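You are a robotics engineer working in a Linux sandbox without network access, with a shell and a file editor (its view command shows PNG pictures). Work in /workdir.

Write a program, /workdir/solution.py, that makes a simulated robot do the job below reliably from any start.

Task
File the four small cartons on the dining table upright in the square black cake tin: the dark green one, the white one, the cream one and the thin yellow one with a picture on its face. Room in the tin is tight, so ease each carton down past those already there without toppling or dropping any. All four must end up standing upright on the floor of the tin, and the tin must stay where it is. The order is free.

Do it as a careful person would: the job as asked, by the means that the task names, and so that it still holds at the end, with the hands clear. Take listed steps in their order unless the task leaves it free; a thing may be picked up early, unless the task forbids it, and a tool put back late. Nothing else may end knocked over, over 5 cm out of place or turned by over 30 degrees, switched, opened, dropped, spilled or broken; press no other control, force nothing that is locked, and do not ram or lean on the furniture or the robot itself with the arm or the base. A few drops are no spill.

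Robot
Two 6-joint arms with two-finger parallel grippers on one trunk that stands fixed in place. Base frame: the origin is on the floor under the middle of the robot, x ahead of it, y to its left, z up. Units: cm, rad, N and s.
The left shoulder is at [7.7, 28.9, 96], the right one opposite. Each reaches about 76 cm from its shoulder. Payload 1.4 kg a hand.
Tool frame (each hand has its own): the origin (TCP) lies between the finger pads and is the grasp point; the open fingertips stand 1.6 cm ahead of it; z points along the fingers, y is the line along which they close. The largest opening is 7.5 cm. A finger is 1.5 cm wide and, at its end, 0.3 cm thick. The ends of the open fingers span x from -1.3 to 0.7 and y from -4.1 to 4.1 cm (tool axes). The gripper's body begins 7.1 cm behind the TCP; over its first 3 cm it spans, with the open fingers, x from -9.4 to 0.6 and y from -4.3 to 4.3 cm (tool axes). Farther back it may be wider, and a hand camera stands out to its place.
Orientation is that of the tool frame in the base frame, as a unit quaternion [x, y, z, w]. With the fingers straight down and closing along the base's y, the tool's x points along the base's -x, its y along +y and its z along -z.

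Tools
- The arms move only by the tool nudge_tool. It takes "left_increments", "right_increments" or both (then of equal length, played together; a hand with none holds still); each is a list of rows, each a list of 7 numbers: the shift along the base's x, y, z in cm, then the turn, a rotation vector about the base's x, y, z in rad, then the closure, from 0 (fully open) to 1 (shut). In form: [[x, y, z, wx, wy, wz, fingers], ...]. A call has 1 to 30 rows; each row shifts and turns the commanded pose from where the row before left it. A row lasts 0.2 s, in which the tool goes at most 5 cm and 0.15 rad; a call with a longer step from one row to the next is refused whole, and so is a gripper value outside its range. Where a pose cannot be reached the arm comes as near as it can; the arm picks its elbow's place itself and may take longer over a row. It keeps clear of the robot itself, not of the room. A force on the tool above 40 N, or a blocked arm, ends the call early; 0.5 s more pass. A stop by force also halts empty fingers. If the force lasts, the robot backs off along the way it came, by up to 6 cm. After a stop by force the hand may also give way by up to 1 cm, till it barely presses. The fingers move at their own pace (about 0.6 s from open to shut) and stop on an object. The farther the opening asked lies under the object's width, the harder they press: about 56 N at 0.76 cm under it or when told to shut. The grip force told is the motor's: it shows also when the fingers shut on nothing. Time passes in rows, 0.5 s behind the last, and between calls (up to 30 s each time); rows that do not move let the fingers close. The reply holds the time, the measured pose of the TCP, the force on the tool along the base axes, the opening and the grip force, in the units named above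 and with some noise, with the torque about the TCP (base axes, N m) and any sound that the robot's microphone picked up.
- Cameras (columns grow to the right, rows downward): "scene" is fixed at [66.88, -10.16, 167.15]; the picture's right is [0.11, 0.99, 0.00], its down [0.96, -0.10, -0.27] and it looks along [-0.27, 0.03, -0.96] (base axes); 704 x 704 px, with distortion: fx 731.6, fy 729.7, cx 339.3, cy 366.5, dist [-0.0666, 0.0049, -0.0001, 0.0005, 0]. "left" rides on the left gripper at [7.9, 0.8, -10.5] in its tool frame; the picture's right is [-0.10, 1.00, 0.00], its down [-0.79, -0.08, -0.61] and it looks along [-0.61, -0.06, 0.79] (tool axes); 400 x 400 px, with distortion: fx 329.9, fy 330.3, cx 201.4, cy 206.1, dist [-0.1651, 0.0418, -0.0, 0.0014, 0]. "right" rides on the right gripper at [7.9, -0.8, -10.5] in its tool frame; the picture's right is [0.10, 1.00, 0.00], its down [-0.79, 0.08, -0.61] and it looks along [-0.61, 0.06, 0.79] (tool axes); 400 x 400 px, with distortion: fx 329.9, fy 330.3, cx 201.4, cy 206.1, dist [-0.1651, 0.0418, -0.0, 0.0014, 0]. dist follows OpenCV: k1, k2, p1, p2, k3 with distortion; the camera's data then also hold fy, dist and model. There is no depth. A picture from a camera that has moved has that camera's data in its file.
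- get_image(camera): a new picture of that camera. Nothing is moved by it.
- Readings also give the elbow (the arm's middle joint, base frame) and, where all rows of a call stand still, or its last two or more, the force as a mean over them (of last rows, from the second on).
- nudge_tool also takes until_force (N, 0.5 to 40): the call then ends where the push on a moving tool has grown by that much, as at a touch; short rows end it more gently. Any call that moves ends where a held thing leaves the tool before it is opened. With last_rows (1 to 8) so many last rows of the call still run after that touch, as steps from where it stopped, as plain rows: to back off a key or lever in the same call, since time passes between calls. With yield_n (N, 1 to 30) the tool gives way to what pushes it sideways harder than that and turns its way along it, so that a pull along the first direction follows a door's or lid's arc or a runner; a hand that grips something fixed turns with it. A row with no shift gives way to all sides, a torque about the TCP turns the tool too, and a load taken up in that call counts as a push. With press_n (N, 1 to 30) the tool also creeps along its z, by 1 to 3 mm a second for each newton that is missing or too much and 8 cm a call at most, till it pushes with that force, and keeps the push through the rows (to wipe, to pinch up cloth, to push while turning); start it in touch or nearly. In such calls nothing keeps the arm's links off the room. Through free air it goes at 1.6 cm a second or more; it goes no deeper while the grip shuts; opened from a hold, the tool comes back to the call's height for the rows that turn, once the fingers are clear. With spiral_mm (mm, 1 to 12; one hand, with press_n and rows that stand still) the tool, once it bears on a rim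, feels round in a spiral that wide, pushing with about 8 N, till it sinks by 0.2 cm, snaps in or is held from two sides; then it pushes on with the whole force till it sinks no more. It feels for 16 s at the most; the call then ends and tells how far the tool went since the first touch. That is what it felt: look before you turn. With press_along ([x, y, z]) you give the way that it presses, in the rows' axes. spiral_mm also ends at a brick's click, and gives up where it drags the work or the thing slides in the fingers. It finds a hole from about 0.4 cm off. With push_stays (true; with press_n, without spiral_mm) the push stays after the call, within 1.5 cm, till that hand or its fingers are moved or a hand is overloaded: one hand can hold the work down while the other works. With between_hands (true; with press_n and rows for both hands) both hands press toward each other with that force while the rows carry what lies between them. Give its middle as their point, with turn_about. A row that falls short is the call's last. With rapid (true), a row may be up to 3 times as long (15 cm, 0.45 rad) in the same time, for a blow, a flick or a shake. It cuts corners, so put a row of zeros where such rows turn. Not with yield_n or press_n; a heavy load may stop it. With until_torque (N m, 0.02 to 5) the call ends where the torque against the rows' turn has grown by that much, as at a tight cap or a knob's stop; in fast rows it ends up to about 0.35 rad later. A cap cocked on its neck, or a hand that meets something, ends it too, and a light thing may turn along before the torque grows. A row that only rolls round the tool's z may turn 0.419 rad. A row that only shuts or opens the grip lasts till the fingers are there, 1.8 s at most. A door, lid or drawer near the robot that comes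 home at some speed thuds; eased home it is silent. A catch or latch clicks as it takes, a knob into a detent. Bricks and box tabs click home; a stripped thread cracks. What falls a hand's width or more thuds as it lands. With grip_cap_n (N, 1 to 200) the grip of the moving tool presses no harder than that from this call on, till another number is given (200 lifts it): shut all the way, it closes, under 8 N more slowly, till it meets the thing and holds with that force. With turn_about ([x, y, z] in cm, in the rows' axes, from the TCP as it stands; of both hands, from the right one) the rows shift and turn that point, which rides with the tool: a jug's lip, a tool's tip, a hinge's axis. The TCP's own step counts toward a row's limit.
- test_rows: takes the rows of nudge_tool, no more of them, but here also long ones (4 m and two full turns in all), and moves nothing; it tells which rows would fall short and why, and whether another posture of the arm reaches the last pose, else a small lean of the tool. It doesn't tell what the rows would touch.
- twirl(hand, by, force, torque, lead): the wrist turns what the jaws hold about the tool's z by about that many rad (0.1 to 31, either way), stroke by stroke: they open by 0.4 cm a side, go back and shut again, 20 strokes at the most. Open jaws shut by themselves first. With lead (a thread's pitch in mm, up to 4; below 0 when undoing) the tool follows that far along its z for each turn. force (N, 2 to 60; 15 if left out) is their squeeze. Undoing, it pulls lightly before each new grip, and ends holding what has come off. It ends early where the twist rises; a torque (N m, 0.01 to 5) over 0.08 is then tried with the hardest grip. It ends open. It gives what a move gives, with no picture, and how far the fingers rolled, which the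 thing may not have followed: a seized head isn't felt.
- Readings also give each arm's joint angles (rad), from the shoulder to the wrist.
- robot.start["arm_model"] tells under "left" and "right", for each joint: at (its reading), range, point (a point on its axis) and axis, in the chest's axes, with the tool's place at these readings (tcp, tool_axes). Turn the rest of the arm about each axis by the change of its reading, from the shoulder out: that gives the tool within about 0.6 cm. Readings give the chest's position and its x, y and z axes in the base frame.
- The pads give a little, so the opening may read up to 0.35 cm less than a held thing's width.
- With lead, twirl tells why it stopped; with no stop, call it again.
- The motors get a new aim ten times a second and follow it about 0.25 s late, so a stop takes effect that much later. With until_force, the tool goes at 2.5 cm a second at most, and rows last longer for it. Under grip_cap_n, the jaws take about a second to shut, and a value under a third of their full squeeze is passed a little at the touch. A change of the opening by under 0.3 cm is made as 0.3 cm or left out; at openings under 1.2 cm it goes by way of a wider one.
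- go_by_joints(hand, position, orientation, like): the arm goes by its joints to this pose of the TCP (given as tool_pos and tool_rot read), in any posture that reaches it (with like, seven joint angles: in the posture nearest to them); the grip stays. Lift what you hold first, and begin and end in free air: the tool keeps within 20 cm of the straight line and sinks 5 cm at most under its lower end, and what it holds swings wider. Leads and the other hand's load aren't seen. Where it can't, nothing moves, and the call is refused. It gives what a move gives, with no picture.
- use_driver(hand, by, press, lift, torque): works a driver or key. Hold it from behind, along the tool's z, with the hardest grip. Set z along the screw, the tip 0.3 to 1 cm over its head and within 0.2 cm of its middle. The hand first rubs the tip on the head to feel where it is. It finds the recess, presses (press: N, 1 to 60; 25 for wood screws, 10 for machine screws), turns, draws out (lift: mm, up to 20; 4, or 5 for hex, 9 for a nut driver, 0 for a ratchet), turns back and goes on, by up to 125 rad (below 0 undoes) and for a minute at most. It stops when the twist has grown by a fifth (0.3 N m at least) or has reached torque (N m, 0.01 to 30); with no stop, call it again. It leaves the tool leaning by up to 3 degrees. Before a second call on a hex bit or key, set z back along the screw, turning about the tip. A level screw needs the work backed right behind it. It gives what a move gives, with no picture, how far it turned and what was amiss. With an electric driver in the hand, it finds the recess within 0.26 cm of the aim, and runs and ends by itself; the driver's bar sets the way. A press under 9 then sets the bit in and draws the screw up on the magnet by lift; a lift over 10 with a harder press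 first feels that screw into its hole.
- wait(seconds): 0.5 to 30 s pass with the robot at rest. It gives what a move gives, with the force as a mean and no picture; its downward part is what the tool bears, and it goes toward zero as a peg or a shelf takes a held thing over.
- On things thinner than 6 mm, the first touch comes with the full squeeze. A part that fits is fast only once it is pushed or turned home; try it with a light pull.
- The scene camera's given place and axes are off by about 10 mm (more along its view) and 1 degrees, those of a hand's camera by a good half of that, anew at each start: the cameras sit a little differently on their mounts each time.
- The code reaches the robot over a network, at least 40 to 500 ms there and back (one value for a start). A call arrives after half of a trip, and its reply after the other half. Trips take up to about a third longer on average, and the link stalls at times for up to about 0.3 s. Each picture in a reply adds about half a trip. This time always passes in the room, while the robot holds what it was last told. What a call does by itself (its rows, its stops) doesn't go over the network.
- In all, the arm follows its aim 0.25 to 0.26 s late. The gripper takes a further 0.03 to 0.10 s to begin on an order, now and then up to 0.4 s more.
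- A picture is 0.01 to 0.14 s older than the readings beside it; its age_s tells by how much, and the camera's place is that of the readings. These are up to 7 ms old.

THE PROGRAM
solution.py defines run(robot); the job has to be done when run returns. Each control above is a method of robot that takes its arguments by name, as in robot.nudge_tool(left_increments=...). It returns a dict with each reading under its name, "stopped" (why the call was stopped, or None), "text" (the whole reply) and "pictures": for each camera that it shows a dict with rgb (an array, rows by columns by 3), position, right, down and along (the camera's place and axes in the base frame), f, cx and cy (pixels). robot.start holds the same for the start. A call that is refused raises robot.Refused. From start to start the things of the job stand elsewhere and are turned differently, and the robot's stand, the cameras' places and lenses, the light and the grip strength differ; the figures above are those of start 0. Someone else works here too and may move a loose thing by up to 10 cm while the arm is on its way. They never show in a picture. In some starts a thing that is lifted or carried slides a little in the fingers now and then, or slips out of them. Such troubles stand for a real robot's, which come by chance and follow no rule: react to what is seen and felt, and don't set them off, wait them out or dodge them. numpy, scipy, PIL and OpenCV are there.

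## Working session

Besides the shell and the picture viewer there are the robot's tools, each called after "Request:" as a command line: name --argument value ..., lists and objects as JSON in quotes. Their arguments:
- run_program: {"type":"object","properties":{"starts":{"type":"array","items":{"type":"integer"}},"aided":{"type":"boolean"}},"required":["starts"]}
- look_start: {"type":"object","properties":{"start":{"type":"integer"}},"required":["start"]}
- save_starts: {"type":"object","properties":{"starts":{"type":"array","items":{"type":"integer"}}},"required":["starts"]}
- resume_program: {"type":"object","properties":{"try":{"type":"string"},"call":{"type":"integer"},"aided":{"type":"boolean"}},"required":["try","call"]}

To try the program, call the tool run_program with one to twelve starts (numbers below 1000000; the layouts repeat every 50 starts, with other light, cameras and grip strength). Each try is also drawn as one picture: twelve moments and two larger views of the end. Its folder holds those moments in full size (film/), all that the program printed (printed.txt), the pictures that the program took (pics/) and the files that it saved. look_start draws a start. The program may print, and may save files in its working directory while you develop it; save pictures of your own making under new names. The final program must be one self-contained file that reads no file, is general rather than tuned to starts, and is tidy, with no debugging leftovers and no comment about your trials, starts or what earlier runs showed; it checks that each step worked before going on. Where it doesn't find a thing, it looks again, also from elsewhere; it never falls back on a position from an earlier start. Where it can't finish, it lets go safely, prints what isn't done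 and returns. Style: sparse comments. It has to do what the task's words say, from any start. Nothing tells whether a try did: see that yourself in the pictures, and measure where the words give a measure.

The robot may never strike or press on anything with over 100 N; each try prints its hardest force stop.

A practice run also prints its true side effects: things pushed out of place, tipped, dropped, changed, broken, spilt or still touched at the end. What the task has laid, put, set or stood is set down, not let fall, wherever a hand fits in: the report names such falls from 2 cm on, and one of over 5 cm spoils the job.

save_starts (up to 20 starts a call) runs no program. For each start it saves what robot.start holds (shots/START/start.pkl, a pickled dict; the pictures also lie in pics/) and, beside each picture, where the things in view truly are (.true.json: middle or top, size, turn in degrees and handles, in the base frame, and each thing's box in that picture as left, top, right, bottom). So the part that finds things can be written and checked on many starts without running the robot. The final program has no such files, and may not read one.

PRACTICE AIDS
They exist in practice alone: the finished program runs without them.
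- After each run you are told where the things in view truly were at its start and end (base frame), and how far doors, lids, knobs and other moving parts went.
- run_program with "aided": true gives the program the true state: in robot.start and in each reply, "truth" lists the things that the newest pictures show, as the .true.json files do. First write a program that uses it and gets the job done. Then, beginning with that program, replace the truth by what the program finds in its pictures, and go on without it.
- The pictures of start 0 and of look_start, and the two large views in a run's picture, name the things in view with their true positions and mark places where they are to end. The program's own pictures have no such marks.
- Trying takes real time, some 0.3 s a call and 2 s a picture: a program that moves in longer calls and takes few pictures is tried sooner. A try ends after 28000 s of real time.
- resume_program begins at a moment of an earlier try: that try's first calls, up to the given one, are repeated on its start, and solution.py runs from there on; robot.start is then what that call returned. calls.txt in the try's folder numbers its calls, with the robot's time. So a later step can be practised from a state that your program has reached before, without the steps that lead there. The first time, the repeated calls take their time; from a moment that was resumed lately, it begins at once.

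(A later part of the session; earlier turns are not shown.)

View /workdir/view/a.png

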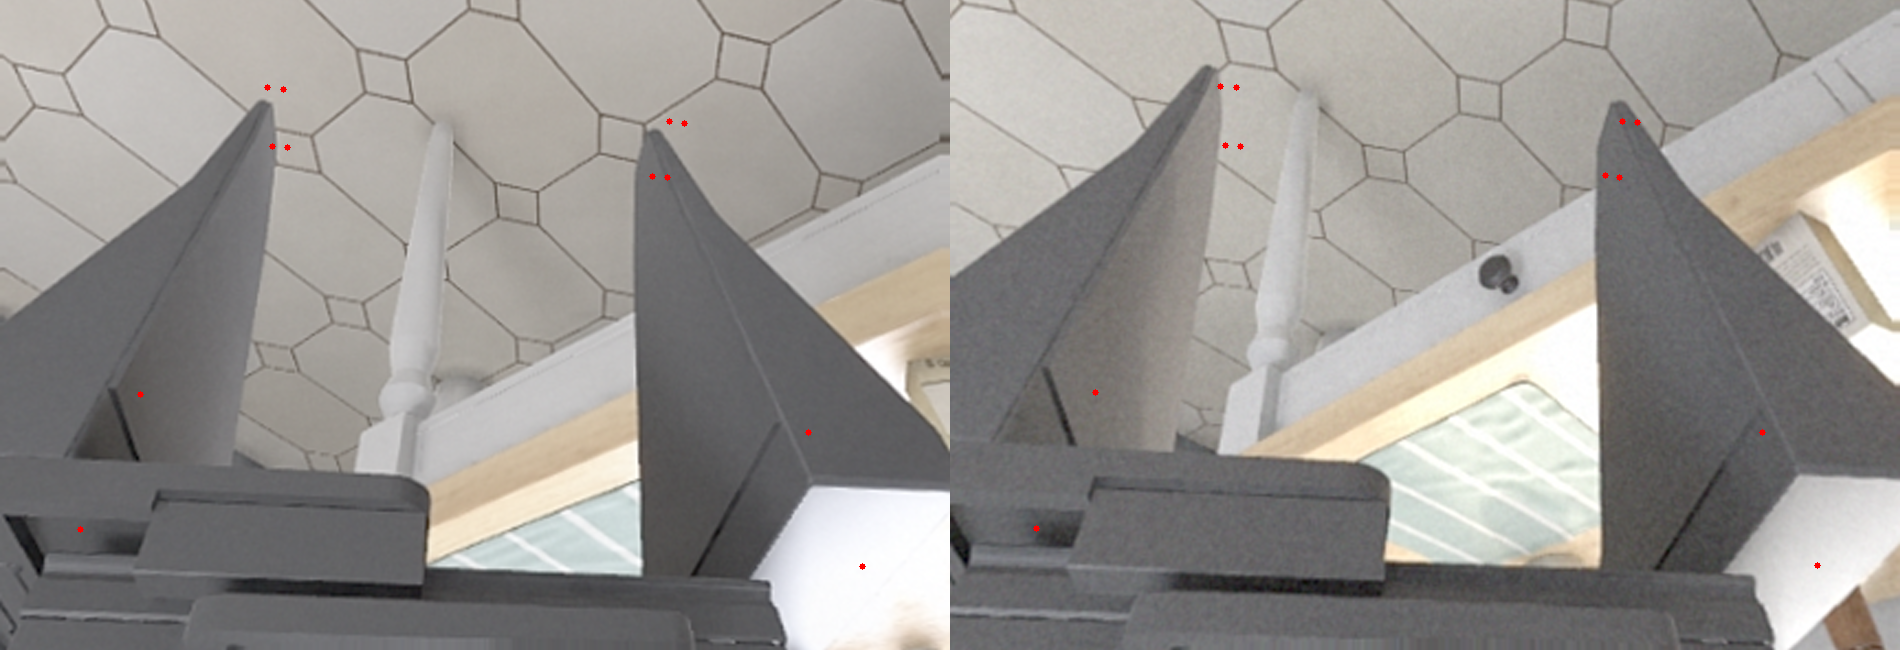

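```bash
cd /workdir; ls; ls dev runs; wc -l dev/*.py; cat dev/p1_geom.py
```

```text
dev
pics
runs
shots
solution.py
start0
view
dev:
G.pkl
boot.py
cam.py
errm.py
explore_base.py
faces.pkl
fit_004_start0.pkl
fit_004_start11.pkl
fit_004_start36.pkl
kin.py
mont.py
p1_geom.py
p3_vision.py
tex.pkl
tex.py

runs:
003_start0
004_start0
004_start11
004_start36
   90 dev/boot.py
    8 dev/cam.py
   36 dev/errm.py
   27 dev/explore_base.py
   28 dev/kin.py
   12 dev/mont.py
   90 dev/p1_geom.py
  125 dev/p3_vision.py
   33 dev/tex.py
  449 total
TABLE = 76.0
TIN_HALF, TIN_INNER, TIN_FLAT, TIN_RIM, TIN_FLOOR = 10.1, 9.1, 8.4, 4.6, 0.4
CARTONS = {  # width, thickness, height
    "green": (7.0, 3.5, 9.0),
    "white": (6.0, 3.5, 10.0),
    "cream": (7.0, 3.0, 9.5),
    "yellow": (6.0, 2.0, 10.0),
}
HALF = {name: np.array(size) / 2 for name, size in CARTONS.items()}
HANDS = {"left": -1, "right": 1}
OPEN = 7.5
UP = np.array([0.0, 0.0, 1.0])


# ---------------------------------------------------------------- geometry

def frame(position, rotation=np.eye(3)):
    position, rotation = np.asarray(position, float), np.asarray(rotation, float)
    pose = np.zeros(np.broadcast_shapes(position.shape[:-1], rotation.shape[:-2]) + (4, 4))
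    pose[..., :3, :3], pose[..., :3, 3], pose[..., 3, 3] = rotation, position, 1
    return pose


def inverse(pose):
    rotation = np.swapaxes(pose[..., :3, :3], -1, -2)
    return frame(-(rotation @ pose[..., :3, 3:])[..., 0], rotation)


def carry(pose, points):
    return points @ np.swapaxes(pose[..., :3, :3], -1, -2) + pose[..., None, :3, 3]


def turn(vector):
    return cv2.Rodrigues(np.asarray(vector, float))[0]


def turn_vector(rotation):
    return Rotation.from_matrix(rotation).as_rotvec()


def spin(axis, angle):
    angle = np.asarray(angle, float)
    i, j = (axis + 1) % 3, (axis + 2) % 3
    rotation = np.zeros(angle.shape + (3, 3))
    rotation[..., axis, axis] = 1
    rotation[..., i, i] = rotation[..., j, j] = np.cos(angle)
    rotation[..., j, i], rotation[..., i, j] = np.sin(angle), -np.sin(angle)
    return rotation


def nudged(pose, change):
    """The pose shifted and turned about its own origin, along the outer axes."""
    return frame(pose[:3, 3] + change[:3], turn(change[3:]) @ pose[:3, :3])


def difference(pose, reference):
    return np.r_[pose[:3, 3] - reference[:3, 3], turn_vector(pose[:3, :3] @ reference[:3, :3].T)]


def unit(vectors):
    return vectors / (np.linalg.norm(vectors, axis=-1, keepdims=True) + 1e-12)


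def corners(low, high):
    return np.array(list(itertools.product(*zip(low, high))), float)


def solid(points):
    """Bounding planes (outward normal, offset) of the convex hull of the points."""
    return np.unique(ConvexHull(points).equations.round(5), axis=0)


def blocked(points, eye, planes):
    """Which lines of sight from the eye to the points pass through the solid."""
    near, far = planes[:, :3] @ eye + planes[:, 3], points @ planes[:, :3].T + planes[:, 3]
    crossing = near / np.where(near == far, 1e-9, near - far)
    enter = np.where(near > 0, np.where(far < 0, crossing, 2), 0).max(1)
    leave = np.where((near <= 0) & (far > 0), crossing, 1).min(1)
    return enter < leave


def finger_corners(width, side):
    """One wedge-shaped finger in the tool frame."""
    sections = ((1.6, -0.7, 0.65, 0.3), (-5.6, -6.8, 1.0, 2.3), (-7.1, -9.4, 1.0, 2.3))
    return np.array([(x, side * (width / 2 + y), z) for z, back, front, thick in sections
                     for x in (back, front) for y in (0, thick)])


PALM = corners((-9.4, -4.6, -10.1), (0.7, 4.6, -7.1))
WRIST = corners((-7.6, -3.2, -22.0), (-1.2, 3.2, -10.1))
```

```bash
cd /workdir; cat dev/p3_vision.py; cat dev/boot.py
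```

```text
# ---------------------------------------------------------------- pictures and edge models

OPPONENT = np.array([[0.33, 0.34, 0.33], [0.5, -0.5, 0.0], [0.25, 0.25, -0.5]], np.float32)


def sample(image, pixels):
    flat = pixels.reshape(-1, pixels.shape[-2], 2).astype(np.float32)
    values = cv2.remap(image, flat, None, cv2.INTER_LINEAR)
    return values.reshape(pixels.shape[:-1] + image.shape[2:])


class View:
    """An undistorted picture with its edge fields."""

    def __init__(self, picture):
        rows, columns = picture["rgb"].shape[:2]
        pad = 16
        self.f, self.centre = picture["f"], np.array([picture["cx"], picture["cy"]]) + pad
        lens = np.array([[self.f, 0, picture["cx"]], [0, picture.get("fy", self.f), picture["cy"]], [0, 0, 1]])
        ideal = np.array([[self.f, 0, self.centre[0]], [0, self.f, self.centre[1]], [0, 0, 1]])
        u, v = cv2.initUndistortRectifyMap(lens, np.array(picture.get("dist", [0] * 5), float), None, ideal,
                                           (columns + 2 * pad, rows + 2 * pad), cv2.CV_32FC1)
        colours = picture["rgb"].astype(np.float32) @ OPPONENT.T
        self.image = cv2.remap(colours, u, v, cv2.INTER_CUBIC, borderMode=cv2.BORDER_REPLICATE)
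        self.valid = ((u > 2) & (u < columns - 3) & (v > 2) & (v < rows - 3)).astype(np.float32)
        axes = np.column_stack([picture["right"], picture["down"], picture["along"]])
        self.nominal = frame(picture["position"], Rotation.from_matrix(axes).as_matrix())
        self.scales = {}

    def project(self, points):
        return self.f * points[..., :2] / np.maximum(points[..., 2:], 0.5) + self.centre

    def edges(self, blur):
        """Colour slopes along x and y, their noise floor, and the contrast-free edge field."""
        if blur not in self.scales:
            smooth = cv2.GaussianBlur(self.image, (0, 0), blur)
            gx, gy = (cv2.Sobel(smooth, -1, dx, 1 - dx) * self.valid[..., None] / 8 for dx in (1, 0))
            xx, yy, xy = (gx * gx).sum(2), (gy * gy).sum(2), (gx * gy).sum(2)
            floor = 2 * np.sqrt(np.percentile((xx + yy)[self.valid > 0], 50)) + 0.5 / blur
            power = xx + yy + np.float32(floor ** 2)
            field = np.dstack([(xx - yy) / power, 2 * xy / power, gx[..., 0] / power ** 0.5, gy[..., 0] / power ** 0.5])
            self.scales[blur] = gx, gy, floor, field
        return self.scales[blur]


# An edge is a row: point, direction, and 1 where it is known to be darker on its right (seen from the camera).

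def line(start, end, eye, step, signed=0):
    """Edge rows along a segment, about `step` radians apart as seen from the eye."""
    count = int(np.linalg.norm(unit(start - eye) - unit(end - eye)) / step) + 1
    points = start + np.outer((np.arange(count) + 0.5) / count, end - start)
    return np.column_stack([points, np.tile(np.r_[unit(end - start), signed], (count, 1))])


def carton_edges(name, eye, f, blur):
    half, rows = HALF[name], []
    for axis in range(3):
        i, j = (axis + 1) % 3, (axis + 2) % 3
        for a, b in itertools.product((-1, 1), repeat=2):
            if a * eye[i] > half[i] or b * eye[j] > half[j]:
                ends = np.zeros((2, 3))
                ends[:, i], ends[:, j], ends[:, axis] = a * half[i], b * half[j], np.array([-0.94, 0.94]) * half[axis]
                rows.append(line(*ends, eye, (2 + 1.5 * blur) / f))
    marks = print_edges(name)
    sight = eye - marks[:, :3]
    facing = (unit(sight) * marks[:, 7:10]).sum(1)
    slant = facing / np.linalg.norm(np.cross(unit(sight), marks[:, 3:6]), axis=1)
    size = marks[:, 10] * f * slant / np.linalg.norm(sight, axis=1) / np.hypot(blur, 0.7)
    rows.append(marks[(facing > 0.2) & (size > 0.7) & (size < 1.4), :7])
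    return np.vstack(rows)


def tin_ring(half, radius, height, eye, step):
    angles = np.linspace(0, np.pi / 2, 5)
    quarter = radius * np.column_stack([np.cos(angles), np.sin(angles), 0 * angles])
    quarter += (half - radius, half - radius, height)
    ring = np.vstack([quarter @ spin(2, k * np.pi / 2).T for k in range(4)])
    edges = np.vstack([line(b, a, eye, step, 1) for a, b in zip(ring, np.roll(ring, -1, 0))])
    outward = np.cross(UP, edges[:, 3:6])
    nearness = ((eye - edges[:, :3]) * outward).sum(1) / max(eye[2] - height, 0.1)
    return edges, outward, nearness


def tin_edges(eye, f, blur):
    """The outer and inner edge of the rim, and the outline of the rounded foot."""
    step = (2 + 1.5 * blur) / f
    outer, _, nearness = tin_ring(10.04, 2.47, 4.4, eye, step)
    outer[:, 6] = nearness < 0.2
    inner, _, nearness = tin_ring(9.2, 1.65, 4.46, eye, step)
    inner[:, 6] = nearness < 0
    foot, outward, nearness = tin_ring(9.19, 1.9, 0.78, eye, step)
    foot[:, :3] += 0.75 * (unit(np.cross(eye - foot[:, :3], foot[:, 3:6])) - outward)
    return np.vstack([outer, foot[nearness > 0.3]] + [inner] * (blur < 3))


def behind_tin(points, eye):
    """Which points the tin's walls hide; points and eye are in the tin's frame."""
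    share = (TIN_RIM - points[:, 2]) / np.maximum(eye[2] - points[:, 2], 1e-6)
    at_rim = points + share[:, None] * (eye - points)
    inside = np.abs(points[:, :2]).max(1) < TIN_HALF
    walls = solid(corners((-TIN_HALF, -TIN_HALF, 0), (TIN_HALF, TIN_HALF, TIN_RIM + 0.1)))
    return np.where(inside, (share > 0) & (np.abs(at_rim[:, :2]).max(1) > TIN_INNER), blocked(points, eye, walls))


def agreement(view, blur, pixels, normals, signed):
    """How well the picture bears out each edge, from -1 to 1."""
    nx, ny = normals.T
    weights = np.column_stack([(nx * nx - ny * ny) * ~signed, 2 * nx * ny * ~signed, nx * signed, ny * signed])
    return np.einsum("...nk,nk->...n", sample(view.edges(blur)[3], pixels), weights.astype(np.float32))


def edge_offsets(view, blur, pixels, normals, signed, reach):
    """Distance along each normal to the likeliest edge in the picture, and its weight."""
    steps = np.linspace(-2.5 * reach, 2.5 * reach, 21)
    along = pixels + steps[:, None, None] * normals
    gx, gy, floor, _ = view.edges(blur)
    slope = sample(gx, along) * normals[:, :1] + sample(gy, along) * normals[:, 1:]
    strength = np.where(signed, slope[..., 0], np.linalg.norm(slope, axis=-1))
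    before, at, after = strength[:-2], strength[1:-1], strength[2:]
    trust = np.clip(agreement(view, blur, along[1:-1], normals, signed), 0, 1) * ((at > before) & (at >= after))
    liking = trust * (np.maximum(at, 0) / floor) ** 0.3 * np.exp(-0.5 * (steps[1:-1, None] / (1.3 * reach)) ** 2)
    best = liking.argmax(0), np.arange(len(pixels))
    bend = np.minimum(before[best] - 2 * at[best] + after[best], -1e-6)
    shift = np.clip(0.5 * (before[best] - after[best]) / bend, -0.5, 0.5)
    return steps[1:-1][best[0]] + shift * (steps[1] - steps[0]), trust[best]
import itertools,numpy as np,cv2,pickle,json,glob,os
from scipy.spatial import ConvexHull
from scipy.spatial.transform import Rotation
np.set_printoptions(precision=2,suppress=True,linewidth=200)
D=os.path.dirname(os.path.abspath(__file__))
exec(open(D+'/p1_geom.py').read())
def print_edges(name): return np.zeros((0,11))
if os.path.exists(D+'/p2_print.py'): exec(open(D+'/p2_print.py').read())
exec(open(D+'/p3_vision.py').read())
NAMES={'box of stock cubes':'green','box of bay leaves':'white','box of dried yeast':'cream','box of cake candles':'yellow'}
def truth_poses(things):
    P={}
    for t in things:
        if t['name'] in NAMES:
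            n=NAMES[t['name']];c=list(t['centre'])
            if t['tilt']==0 and abs(t['foot_top_z'][0]-76)<0.01: c[2]=76+HALF[n][2]
            P[n]=frame(c,spin(2,np.radians(t['yaw'])))
        if t['name']=='cake tin1': P['tin']=frame(t['top'][:2]+[76],spin(2,np.radians(t['yaw'])))
    return P
def shot_truth(i):
    return truth_poses(json.load(open(f'{D}/../shots/{i}/pics/000_scene.true.json'))['things'])
def feats(view,cam,P,blur,tool=None,width=7.5):
    out=[];eye=cam[:3,3]
    sol={n:solid(carry(P[n],corners(-HALF[n]-.1,HALF[n]+.1))) for n in P if n!='tin'}
    if tool is not None:
        for k,c in enumerate([finger_corners(width-0.8,1),finger_corners(width-0.8,-1),finger_corners(width+0.8,1),finger_corners(width+0.8,-1),PALM+[0,0,0.6]]): sol[k]=solid(carry(tool,c))
    for b,n in enumerate(P):
        e=carry(inverse(P[n]),eye[None])[0]
        E=tin_edges(e,view.f,blur) if n=='tin' else carton_edges(n,e,view.f,blur)
        X=carry(P[n],E[:,:3]);T=E[:,3:6]@P[n][:3,:3].T
        k=np.ones(len(X),bool)
        for m,s in sol.items():
            if m!=n: k&=~blocked(X,eye,s)
        if n!='tin' and 'tin' in P: k&=~behind_tin(carry(inverse(P['tin']),X),carry(inverse(P['tin']),eye[None])[0])
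        out.append(np.column_stack([X,T,E[:,6],np.full(len(X),b)])[k])
    F=np.vstack(out);C=carry(inverse(cam),F[:,:3]);uv=view.project(C)
    k=(C[:,2]>2)&(sample(view.valid,uv)>0.99) if len(F) else np.zeros(0,bool)
    return F[k]
def lin(view,cam,F,pivot):
    X=F[:,:3];C=carry(inverse(cam),X);uv=view.project(C)
    Jp=view.f/C[:,2,None,None]*np.concatenate([np.broadcast_to(np.eye(2),(len(C),2,2)),-(C[:,:2]/C[:,2:])[...,None]],2)@cam[:3,:3].T
    t=unit((Jp@F[:,3:6,None])[...,0]);n=np.column_stack([t[:,1],-t[:,0]])
    J=-np.concatenate([Jp,np.cross((X-pivot)[:,None],Jp)],2)
    return uv,n,J
def apply(T,th,pivot):
    r=turn(th[3:]);return frame(r@(T[:3,3]-pivot)+pivot+th[:3],r@T[:3,:3])
def fitcam(view,P,sig,tool=None,width=7.5,N=12000,seed=0,th0=None):
    rng=np.random.default_rng(seed);cam0=view.nominal;pivot=cam0[:3,3] if tool is None else tool[:3,3]
    def at(th,blur):
        cam=apply(cam0,th,pivot);F=feats(view,cam,P,blur,None if tool is None else apply(tool,th,pivot),width)
        return (F,)+lin(view,cam,F,pivot+th[:3])
    if th0 is None:
        F,uv,n,J=at(np.zeros(6),4.5)
        if len(F)<10: return None
        sg=F[:,6]>0;Js=(J*sig).reshape(-1,6);H=Js.T@Js/len(F)
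        def sc(Z): return agreement(view,4.5,uv+(Z@Js.T).reshape(len(Z),-1,2),n,sg).sum(1)-0.5*(Z*Z).sum(1)
        Z=rng.normal(size=(N,6));S=sc(Z)
        for step in(8,5,3):
            k=np.argsort(-S)[:150];L=np.linalg.cholesky(np.linalg.inv(H/step**2*3+np.eye(6)*3))
            Z2=Z[k,None]+rng.normal(size=(150,16,6))@L.T;Z2[:,0]=Z[k];S2=sc(Z2.reshape(-1,6)).reshape(150,16)
            Z=Z2[np.arange(150),S2.argmax(1)];S=S2.max(1)
        c=[]
        for k in np.argsort(-S):
            if all((Z[k]-z)@H@(Z[k]-z)>25 for z in c): c.append(Z[k])
            if len(c)==4: break
        c=[z*sig for z in c]
    else: c=[th0]
    best=None
    for th in c:
        for blur,reach in [(2.5,3.5),(2.5,2.5),(1.5,2),(1.5,1.5),(0.8,1.2),(0.8,0.9),(0.8,0.8)][0 if th0 is None else 3:]:
            F,uv,n,J=at(th,blur)
            if len(F)<5: break
            d,w=edge_offsets(view,blur,uv,n,F[:,6]>0,reach);A=np.einsum('ni,nij->nj',n,J);s=np.zeros(6)
            for it in range(4):
                W=w/(1+((d-A@s)/(reach*(1.0,0.7,0.5,0.5)[it]))**2)/(2*reach)**2
                Hh=A.T@(W[:,None]*A)+np.diag(sig**-2.)
                s=np.linalg.solve(Hh,A.T@(W*d)-th/sig**2)
            th=th+s
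        else:
            F,uv,n,J=at(th,0.8)
            if len(F)<5: continue
            a=agreement(view,0.8,uv,n,F[:,6]>0);S=a.sum()-0.25*len(a)-((th/sig)**2).sum()
            if best is None or S>best['S']: best=dict(S=S,th=th,q=a.mean(),n=len(a),cam=apply(cam0,th,pivot),uv=uv,a=a,cov=np.linalg.inv(Hh),F=F,nn=n)
    return best
def draw(view,r,z=1):
    im=np.clip(view.image@np.linalg.inv(OPPONENT.T),0,255).astype(np.uint8)[:,:,::-1];im=cv2.resize(im,None,fx=z,fy=z,interpolation=cv2.INTER_CUBIC)
    for p,a in zip(r['uv'],r['a']): cv2.circle(im,tuple(int(round(x)) for x in ((p+0.5)*z-0.5)*16),10,(255,0,0) if a>0.4 else (0,0,255),-1,cv2.LINE_AA,4)
    return im
def tool_of(r,h): return frame(r[h+'_tool_pos'],Rotation.from_quat(r[h+'_tool_rot']).as_matrix())
SS=np.array([1,1,1.5,.017,.017,.017]);SH=np.array([.7,.7,.7,.05,.05,.05])
```

```bash
cd /workdir; cat dev/kin.py; cat dev/errm.py; cat dev/explore_base.py; cat solution.py
```

```text
import numpy as np
SIDE={'left':-1,'right':1}
LO=np.array([-2.583,-1.536,0.035,-1.536,0.035,-2.059]);HI=np.array([3.019,2.059,3.054,1.536,3.107,2.059])
L1=26.4;L2=np.hypot(24.5,6.0);BEND=np.arctan2(6.0,24.5)
def ik(hand,p,R):
    s=SIDE[hand]
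    w=p-16.63*R[...,2]-4.4*R[...,0]-np.array([6,-30*s,96.])
    yaw=np.arctan2(w[...,1],w[...,0]);c,n=np.cos(yaw),np.sin(yaw)
    z=R[...,2];zr=c*z[...,0]+n*z[...,1];zt=-n*z[...,0]+c*z[...,1]
    pitch=np.arctan2(-z[...,2],zr);side=np.arcsin(np.clip(zt,-1,1))
    cp,sp=np.cos(pitch),np.sin(pitch)
    up=np.stack([c*sp,n*sp,cp],-1)
    roll=np.arctan2((R[...,1]*up).sum(-1),-(R[...,0]*up).sum(-1))
    r=np.hypot(w[...,0],w[...,1])-2-7.4*cp;h=w[...,2]+7.4*sp
    d=np.hypot(r,h)
    a=np.arccos(np.clip((L1**2+d*d-L2**2)/(2*L1*d),-1,1))
    e=np.arccos(np.clip((d*d-L1**2-L2**2)/(2*L1*L2),-1,1))
    q1=np.arctan2(r,h)-a;q3=e+BEND
    q=np.stack([s*yaw,q1,q3,pitch-q1-q3+np.pi/2,np.pi/2-s*side,s*roll],-1)
    return q,L1+L2-d
def tool(psi,phi):
    psi,phi=np.broadcast_arrays(psi,phi)
    c,s,cp,sp=np.cos(psi),np.sin(psi),np.cos(phi),np.sin(phi)
    z=np.stack([c*sp,s*sp,-cp],-1);y=np.stack([-s,c,0*c],-1)
    return np.stack([np.cross(y,z),y,z],-1)
def ok(hand,p,R,m=0.06,slack=0.8):
    q,sl=ik(hand,p,R)
    return (sl>slack)&(q>LO+m).all(-1)&(q<HI-m).all(-1)
from boot import *
from kin import SIDE
def chain(h,q):
    s=SIDE[h];P=[];A=[]
    R=spin(2,s*q[0]);p=np.array([6,-30*s,96.]);P.append(p);A.append(s*UP)
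    p=p+R@[2,0,0];P.append(p);A.append(R[:,1]);R=R@spin(1,q[1])
    p=p+R@[0,0,26.4];P.append(p);A.append(R[:,1]);R=R@spin(1,q[2]-np.pi/2)
    p=p+R@[24.5,0,6];P.append(p);A.append(R[:,1]);R=R@spin(1,q[3])
    p=p+R@[7.4,0,0];P.append(p);A.append(-s*R[:,2]);R=R@spin(2,-s*(q[4]-np.pi/2))
    P.append(p);A.append(s*R[:,0]);R=R@spin(0,s*q[5])@np.array([[0,0,1],[0,1,0],[-1,0,0.]])
    return np.array(P),np.array(A),frame(p+R@[4.4,0,16.63],R)
if __name__=='__main__':
  for run in ['004_start0','004_start11','004_start36']:
    res=pickle.load(open(f'fit_{run}.pkl','rb'))
    for h in('left','right'):
        rows=[];ys=[];Ws=[];Q=[];TT=[]
        for c,rd,nom,r,tag in res:
            if c!=h: continue
            q=np.delete(rd[h+'_joint angles'],2);P,A,T=chain(h,q);Tr=tool_of(rd,h)
            J=np.vstack([np.cross(A,T[:3,3]-P).T,A.T])
            Rt=T[:3,:3];cpos=nom[:3,3]
            M=np.block([[Rt,np.cross(Rt.T,T[:3,3]-cpos).T],[np.zeros((3,3)),Rt]])
            com=T[:3,3]-12*Rt[:,2]-4.4*Rt[:,0]
            m=[(P[1]+P[2])/2,(P[2]+P[3])/2,P[4],com];w=[1.2,1.0,0.8,0.8]
            tau=np.array([sum(w[k]*A[j]@np.cross(m[k]-P[j],-UP*0.098) for k in range(4) if k>=[0,0,1,2,3,3][j]) for j in range(6)])
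            rows.append((J,M,tau,Rt));ys.append(r['th']);Ws.append(np.linalg.cholesky(np.linalg.inv(r['cov']+np.diag([.05,.05,.05,.002,.002,.002])**2)).T);Q.append(q);TT.append(difference(Tr,T))
        ys=np.array(ys)
        print(run,h,'fk diff',np.abs(TT).max(0),'std',ys.std(0)*[1,1,1,57,57,57])
        for name,f,sig in [('mount+q',lambda J,M,t,R:np.hstack([M,J]),[.5]*3+[.01]*3+[.05]*6),
                           ('+toolrot',lambda J,M,t,R:np.hstack([M,J,np.vstack([0*R,R])]),[.5]*3+[.01]*3+[.02]*6+[.05]*3),
                           ('+sag',lambda J,M,t,R:np.hstack([M,J,(J*t)[:,1:]]),[.5]*3+[.01]*3+[.05]*6+[.005,.005,.02,.02,.02]),
                           ('+lash',lambda J,M,t,R:np.hstack([M,J,(J*t)[:,1:],(J*np.tanh(t/0.05))[:,3:]]),[.5]*3+[.01]*3+[.05]*6+[.005,.005,.02,.02,.02]+[.02]*3)]:
            B=[f(*r) for r in rows];sig=np.array(sig)
            x=np.linalg.lstsq(np.vstack([W@b for W,b in zip(Ws,B)]+[np.diag(1/sig)]),np.concatenate([W@y for W,y in zip(Ws,ys)]+[0*sig]),rcond=None)[0]
            e=ys-np.array(B)@x
            print(f'   {name:9s} rms',np.sqrt((e**2).mean(0))*[1,1,1,57,57,57],'mount',x[:3],np.degrees(x[3:6]),'q',np.degrees(x[6:]).round(1))
import numpy as np, pickle
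from scipy.spatial.transform import Rotation as Rot
np.set_printoptions(precision=2,suppress=True,linewidth=200)
def tool(psi,phi):
    c,s,cp,sp=np.cos(psi),np.sin(psi),np.cos(phi),np.sin(phi)
    z=np.array([c*sp,s*sp,-cp]);y=np.array([-s,c,0])
    return np.stack([np.cross(y,z),y,z],-1)
LOG=[]
class Arm:
    def __init__(s,robot,h):
        s.r=robot;s.h=h;s.p=np.array(robot.start[h+'_tool_pos']);s.R=Rot.from_quat(robot.start[h+'_tool_rot']).as_matrix();s.g=0
    def rep(s,o,tag=''):
        h=s.h;p=np.array(o[h+'_tool_pos']);R=Rot.from_quat(o[h+'_tool_rot']).as_matrix()
        print(f"{tag:8s} t={o['t']:.1f} {h[0]} cmd",s.p,'err',p-s.p,'rot',np.degrees(Rot.from_matrix(R@s.R.T).as_rotvec()),'F',o[h+'_ft_force'],'w',o[h+'_grip_width'],o[h+'_grasp_force'],o['stopped'],list(o.get('pictures',{})))
        s.last=o
    def go(s,p,R=None,g=None,step=3,tag='',hold=0,**kw):
        R=s.R if R is None else R;g=s.g if g is None else g
        p=np.array(p,float);d=p-s.p;w=Rot.from_matrix(R@s.R.T).as_rotvec()
        n=int(max(1,np.ceil(np.linalg.norm(d)/step),np.ceil(np.linalg.norm(w)/0.12)))
        rows=[[*map(float,d/n),*map(float,w/n),float(g)]]*n+[[0,0,0,0,0,0,float(g)]]*hold
        for i in range(0,len(rows),30):
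            o=s.r.nudge_tool(**{s.h+'_increments':rows[i:i+30]},**kw)
        s.p=p;s.R=R;s.g=g;s.rep(o,tag);return o
def pic(robot,cam,tag=''):
    o=robot.get_image(camera=cam);LOG.append((tag,cam,o));return o
def save():
    pickle.dump(LOG,open('log.pkl','wb'))
import numpy as np, pickle
from scipy.spatial.transform import Rotation as Rot
np.set_printoptions(precision=2,suppress=True,linewidth=200)
def tool(psi,phi):
    c,s,cp,sp=np.cos(psi),np.sin(psi),np.cos(phi),np.sin(phi)
    z=np.array([c*sp,s*sp,-cp]);y=np.array([-s,c,0])
    return np.stack([np.cross(y,z),y,z],-1)
LOG=[]
class Arm:
    def __init__(s,robot,h):
        s.r=robot;s.h=h;s.p=np.array(robot.start[h+'_tool_pos']);s.R=Rot.from_quat(robot.start[h+'_tool_rot']).as_matrix();s.g=0
    def rep(s,o,tag=''):
        h=s.h;p=np.array(o[h+'_tool_pos']);R=Rot.from_quat(o[h+'_tool_rot']).as_matrix()
        print(f"{tag:8s} t={o['t']:.1f} {h[0]} cmd",s.p,'err',p-s.p,'rot',np.degrees(Rot.from_matrix(R@s.R.T).as_rotvec()),'F',o[h+'_ft_force'],'w',o[h+'_grip_width'],o[h+'_grasp_force'],o['stopped'],list(o.get('pictures',{})))
        s.last=o
    def go(s,p,R=None,g=None,step=3,tag='',hold=0,**kw):
        R=s.R if R is None else R;g=s.g if g is None else g
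        p=np.array(p,float);d=p-s.p;w=Rot.from_matrix(R@s.R.T).as_rotvec()
        n=int(max(1,np.ceil(np.linalg.norm(d)/step),np.ceil(np.linalg.norm(w)/0.12)))
        rows=[[*map(float,d/n),*map(float,w/n),float(g)]]*n+[[0,0,0,0,0,0,float(g)]]*hold
        for i in range(0,len(rows),30):
            o=s.r.nudge_tool(**{s.h+'_increments':rows[i:i+30]},**kw)
        s.p=p;s.R=R;s.g=g;s.rep(o,tag);return o
def pic(robot,cam,tag=''):
    o=robot.get_image(camera=cam);LOG.append((tag,cam,o));return o
def save():
    pickle.dump(LOG,open('log.pkl','wb'))
SIDE={'left':-1,'right':1}
LO=np.array([-2.583,-1.536,0.035,-1.536,0.035,-2.059]);HI=np.array([3.019,2.059,3.054,1.536,3.107,2.059])
L1=26.4;L2=np.hypot(24.5,6.0);BEND=np.arctan2(6.0,24.5)
def ik(hand,p,R):
    s=SIDE[hand]
    w=p-16.63*R[...,2]-4.4*R[...,0]-np.array([6,-30*s,96.])
    yaw=np.arctan2(w[...,1],w[...,0]);c,n=np.cos(yaw),np.sin(yaw)
    z=R[...,2];zr=c*z[...,0]+n*z[...,1];zt=-n*z[...,0]+c*z[...,1]
    pitch=np.arctan2(-z[...,2],zr);side=np.arcsin(np.clip(zt,-1,1))
    cp,sp=np.cos(pitch),np.sin(pitch)
    up=np.stack([c*sp,n*sp,cp],-1)
    roll=np.arctan2((R[...,1]*up).sum(-1),-(R[...,0]*up).sum(-1))
    r=np.hypot(w[...,0],w[...,1])-2-7.4*cp;h=w[...,2]+7.4*sp
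    d=np.hypot(r,h)
    a=np.arccos(np.clip((L1**2+d*d-L2**2)/(2*L1*d),-1,1))
    e=np.arccos(np.clip((d*d-L1**2-L2**2)/(2*L1*L2),-1,1))
    q1=np.arctan2(r,h)-a;q3=e+BEND
    q=np.stack([s*yaw,q1,q3,pitch-q1-q3+np.pi/2,np.pi/2-s*side,s*roll],-1)
    return q,L1+L2-d
def ok(hand,p,R,m=0.08,slack=1.0):
    q,sl=ik(hand,p,R)
    return (sl>slack)&(q>LO+m).all(-1)&(q<HI-m).all(-1)
def pathok(A,p,R):
    w=Rot.from_matrix(R@A.R.T).as_rotvec()
    return all(ok(A.h,A.p+(p-A.p)*k,Rot.from_rotvec(w*k).as_matrix()@A.R) for k in np.linspace(0.1,1,10))
def shot(robot,A,tag,cam=None):
    o=pic(robot,cam or A.h,tag);o['reading']={k:v for k,v in A.last.items() if k not in('pictures','truth')};o['cmd']=(A.p,A.R);o['hand']=A.h
def run(robot):
    T={t['name']:t for t in robot.start['truth']}
    rng=np.random.default_rng(int(robot.start['left_tool_pos'][0]*100))
    arms={h:Arm(robot,h) for h in('left','right')}
    def park(A):
        s=-SIDE[A.h]
        A.go([A.p[0],A.p[1],max(A.p[2],100)],tool(0,0.4) if pathok(A,A.p,tool(0,0.4)) else None,tag='up')
        A.go([30,44*s,103],tool(0.5*s,0.45),tag='park')
    for A in arms.values(): park(A)
    pic(robot,'scene','clear')
    C=np.array([t['centre'] for n,t in T.items() if 'box of' in n]);tin=np.array(T['cake tin1']['top'])
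    for h,A in arms.items():
        n=0;tries=0
        while n<18 and tries<20000:
            tries+=1
            c=C[rng.integers(len(C))]*0.5+tin*0.5+rng.normal(0,2,3);c[2]=80
            psi=rng.uniform(-2,2);phi=rng.uniform(0.0,0.9);R=tool(psi,phi)
            look=R@np.array([-0.45,0,0.89]);cam=c-look*rng.uniform(22,42)
            p=cam-R@np.array([7.9,0,-10.5])
            if cam[2]<94 or p[2]<92 or cam[0]<16 or not pathok(A,p,R): continue
            if A.h=='left' and p[1]<-22 or A.h=='right' and p[1]>22: continue
            A.go(p,R,tag='v',hold=2);shot(robot,A,'v');n+=1
            if n%3==0:
                d=rng.normal(0,1,3);d[2]=abs(d[2])
                if pathok(A,p+d,R):
                    A.go(p+d,step=0.5,hold=2,tag='s');shot(robot,A,'s')
        park(A)
    A=arms['right']
    A.go([52,-22,104],tool(0.3,0.8),tag='g')
    for roll,g in [(0,0),(0,1),(-1.57,1),(-1.57,0),(0,0),(1.57,0)]:
        R=tool(0.9,1.45)@Rot.from_rotvec([0,0,roll]).as_matrix()
        A.go([64,-2,106],R,g=g,hold=4,tag='geo');shot(robot,A,'geo','scene');shot(robot,A,'geoh')
    save()
```

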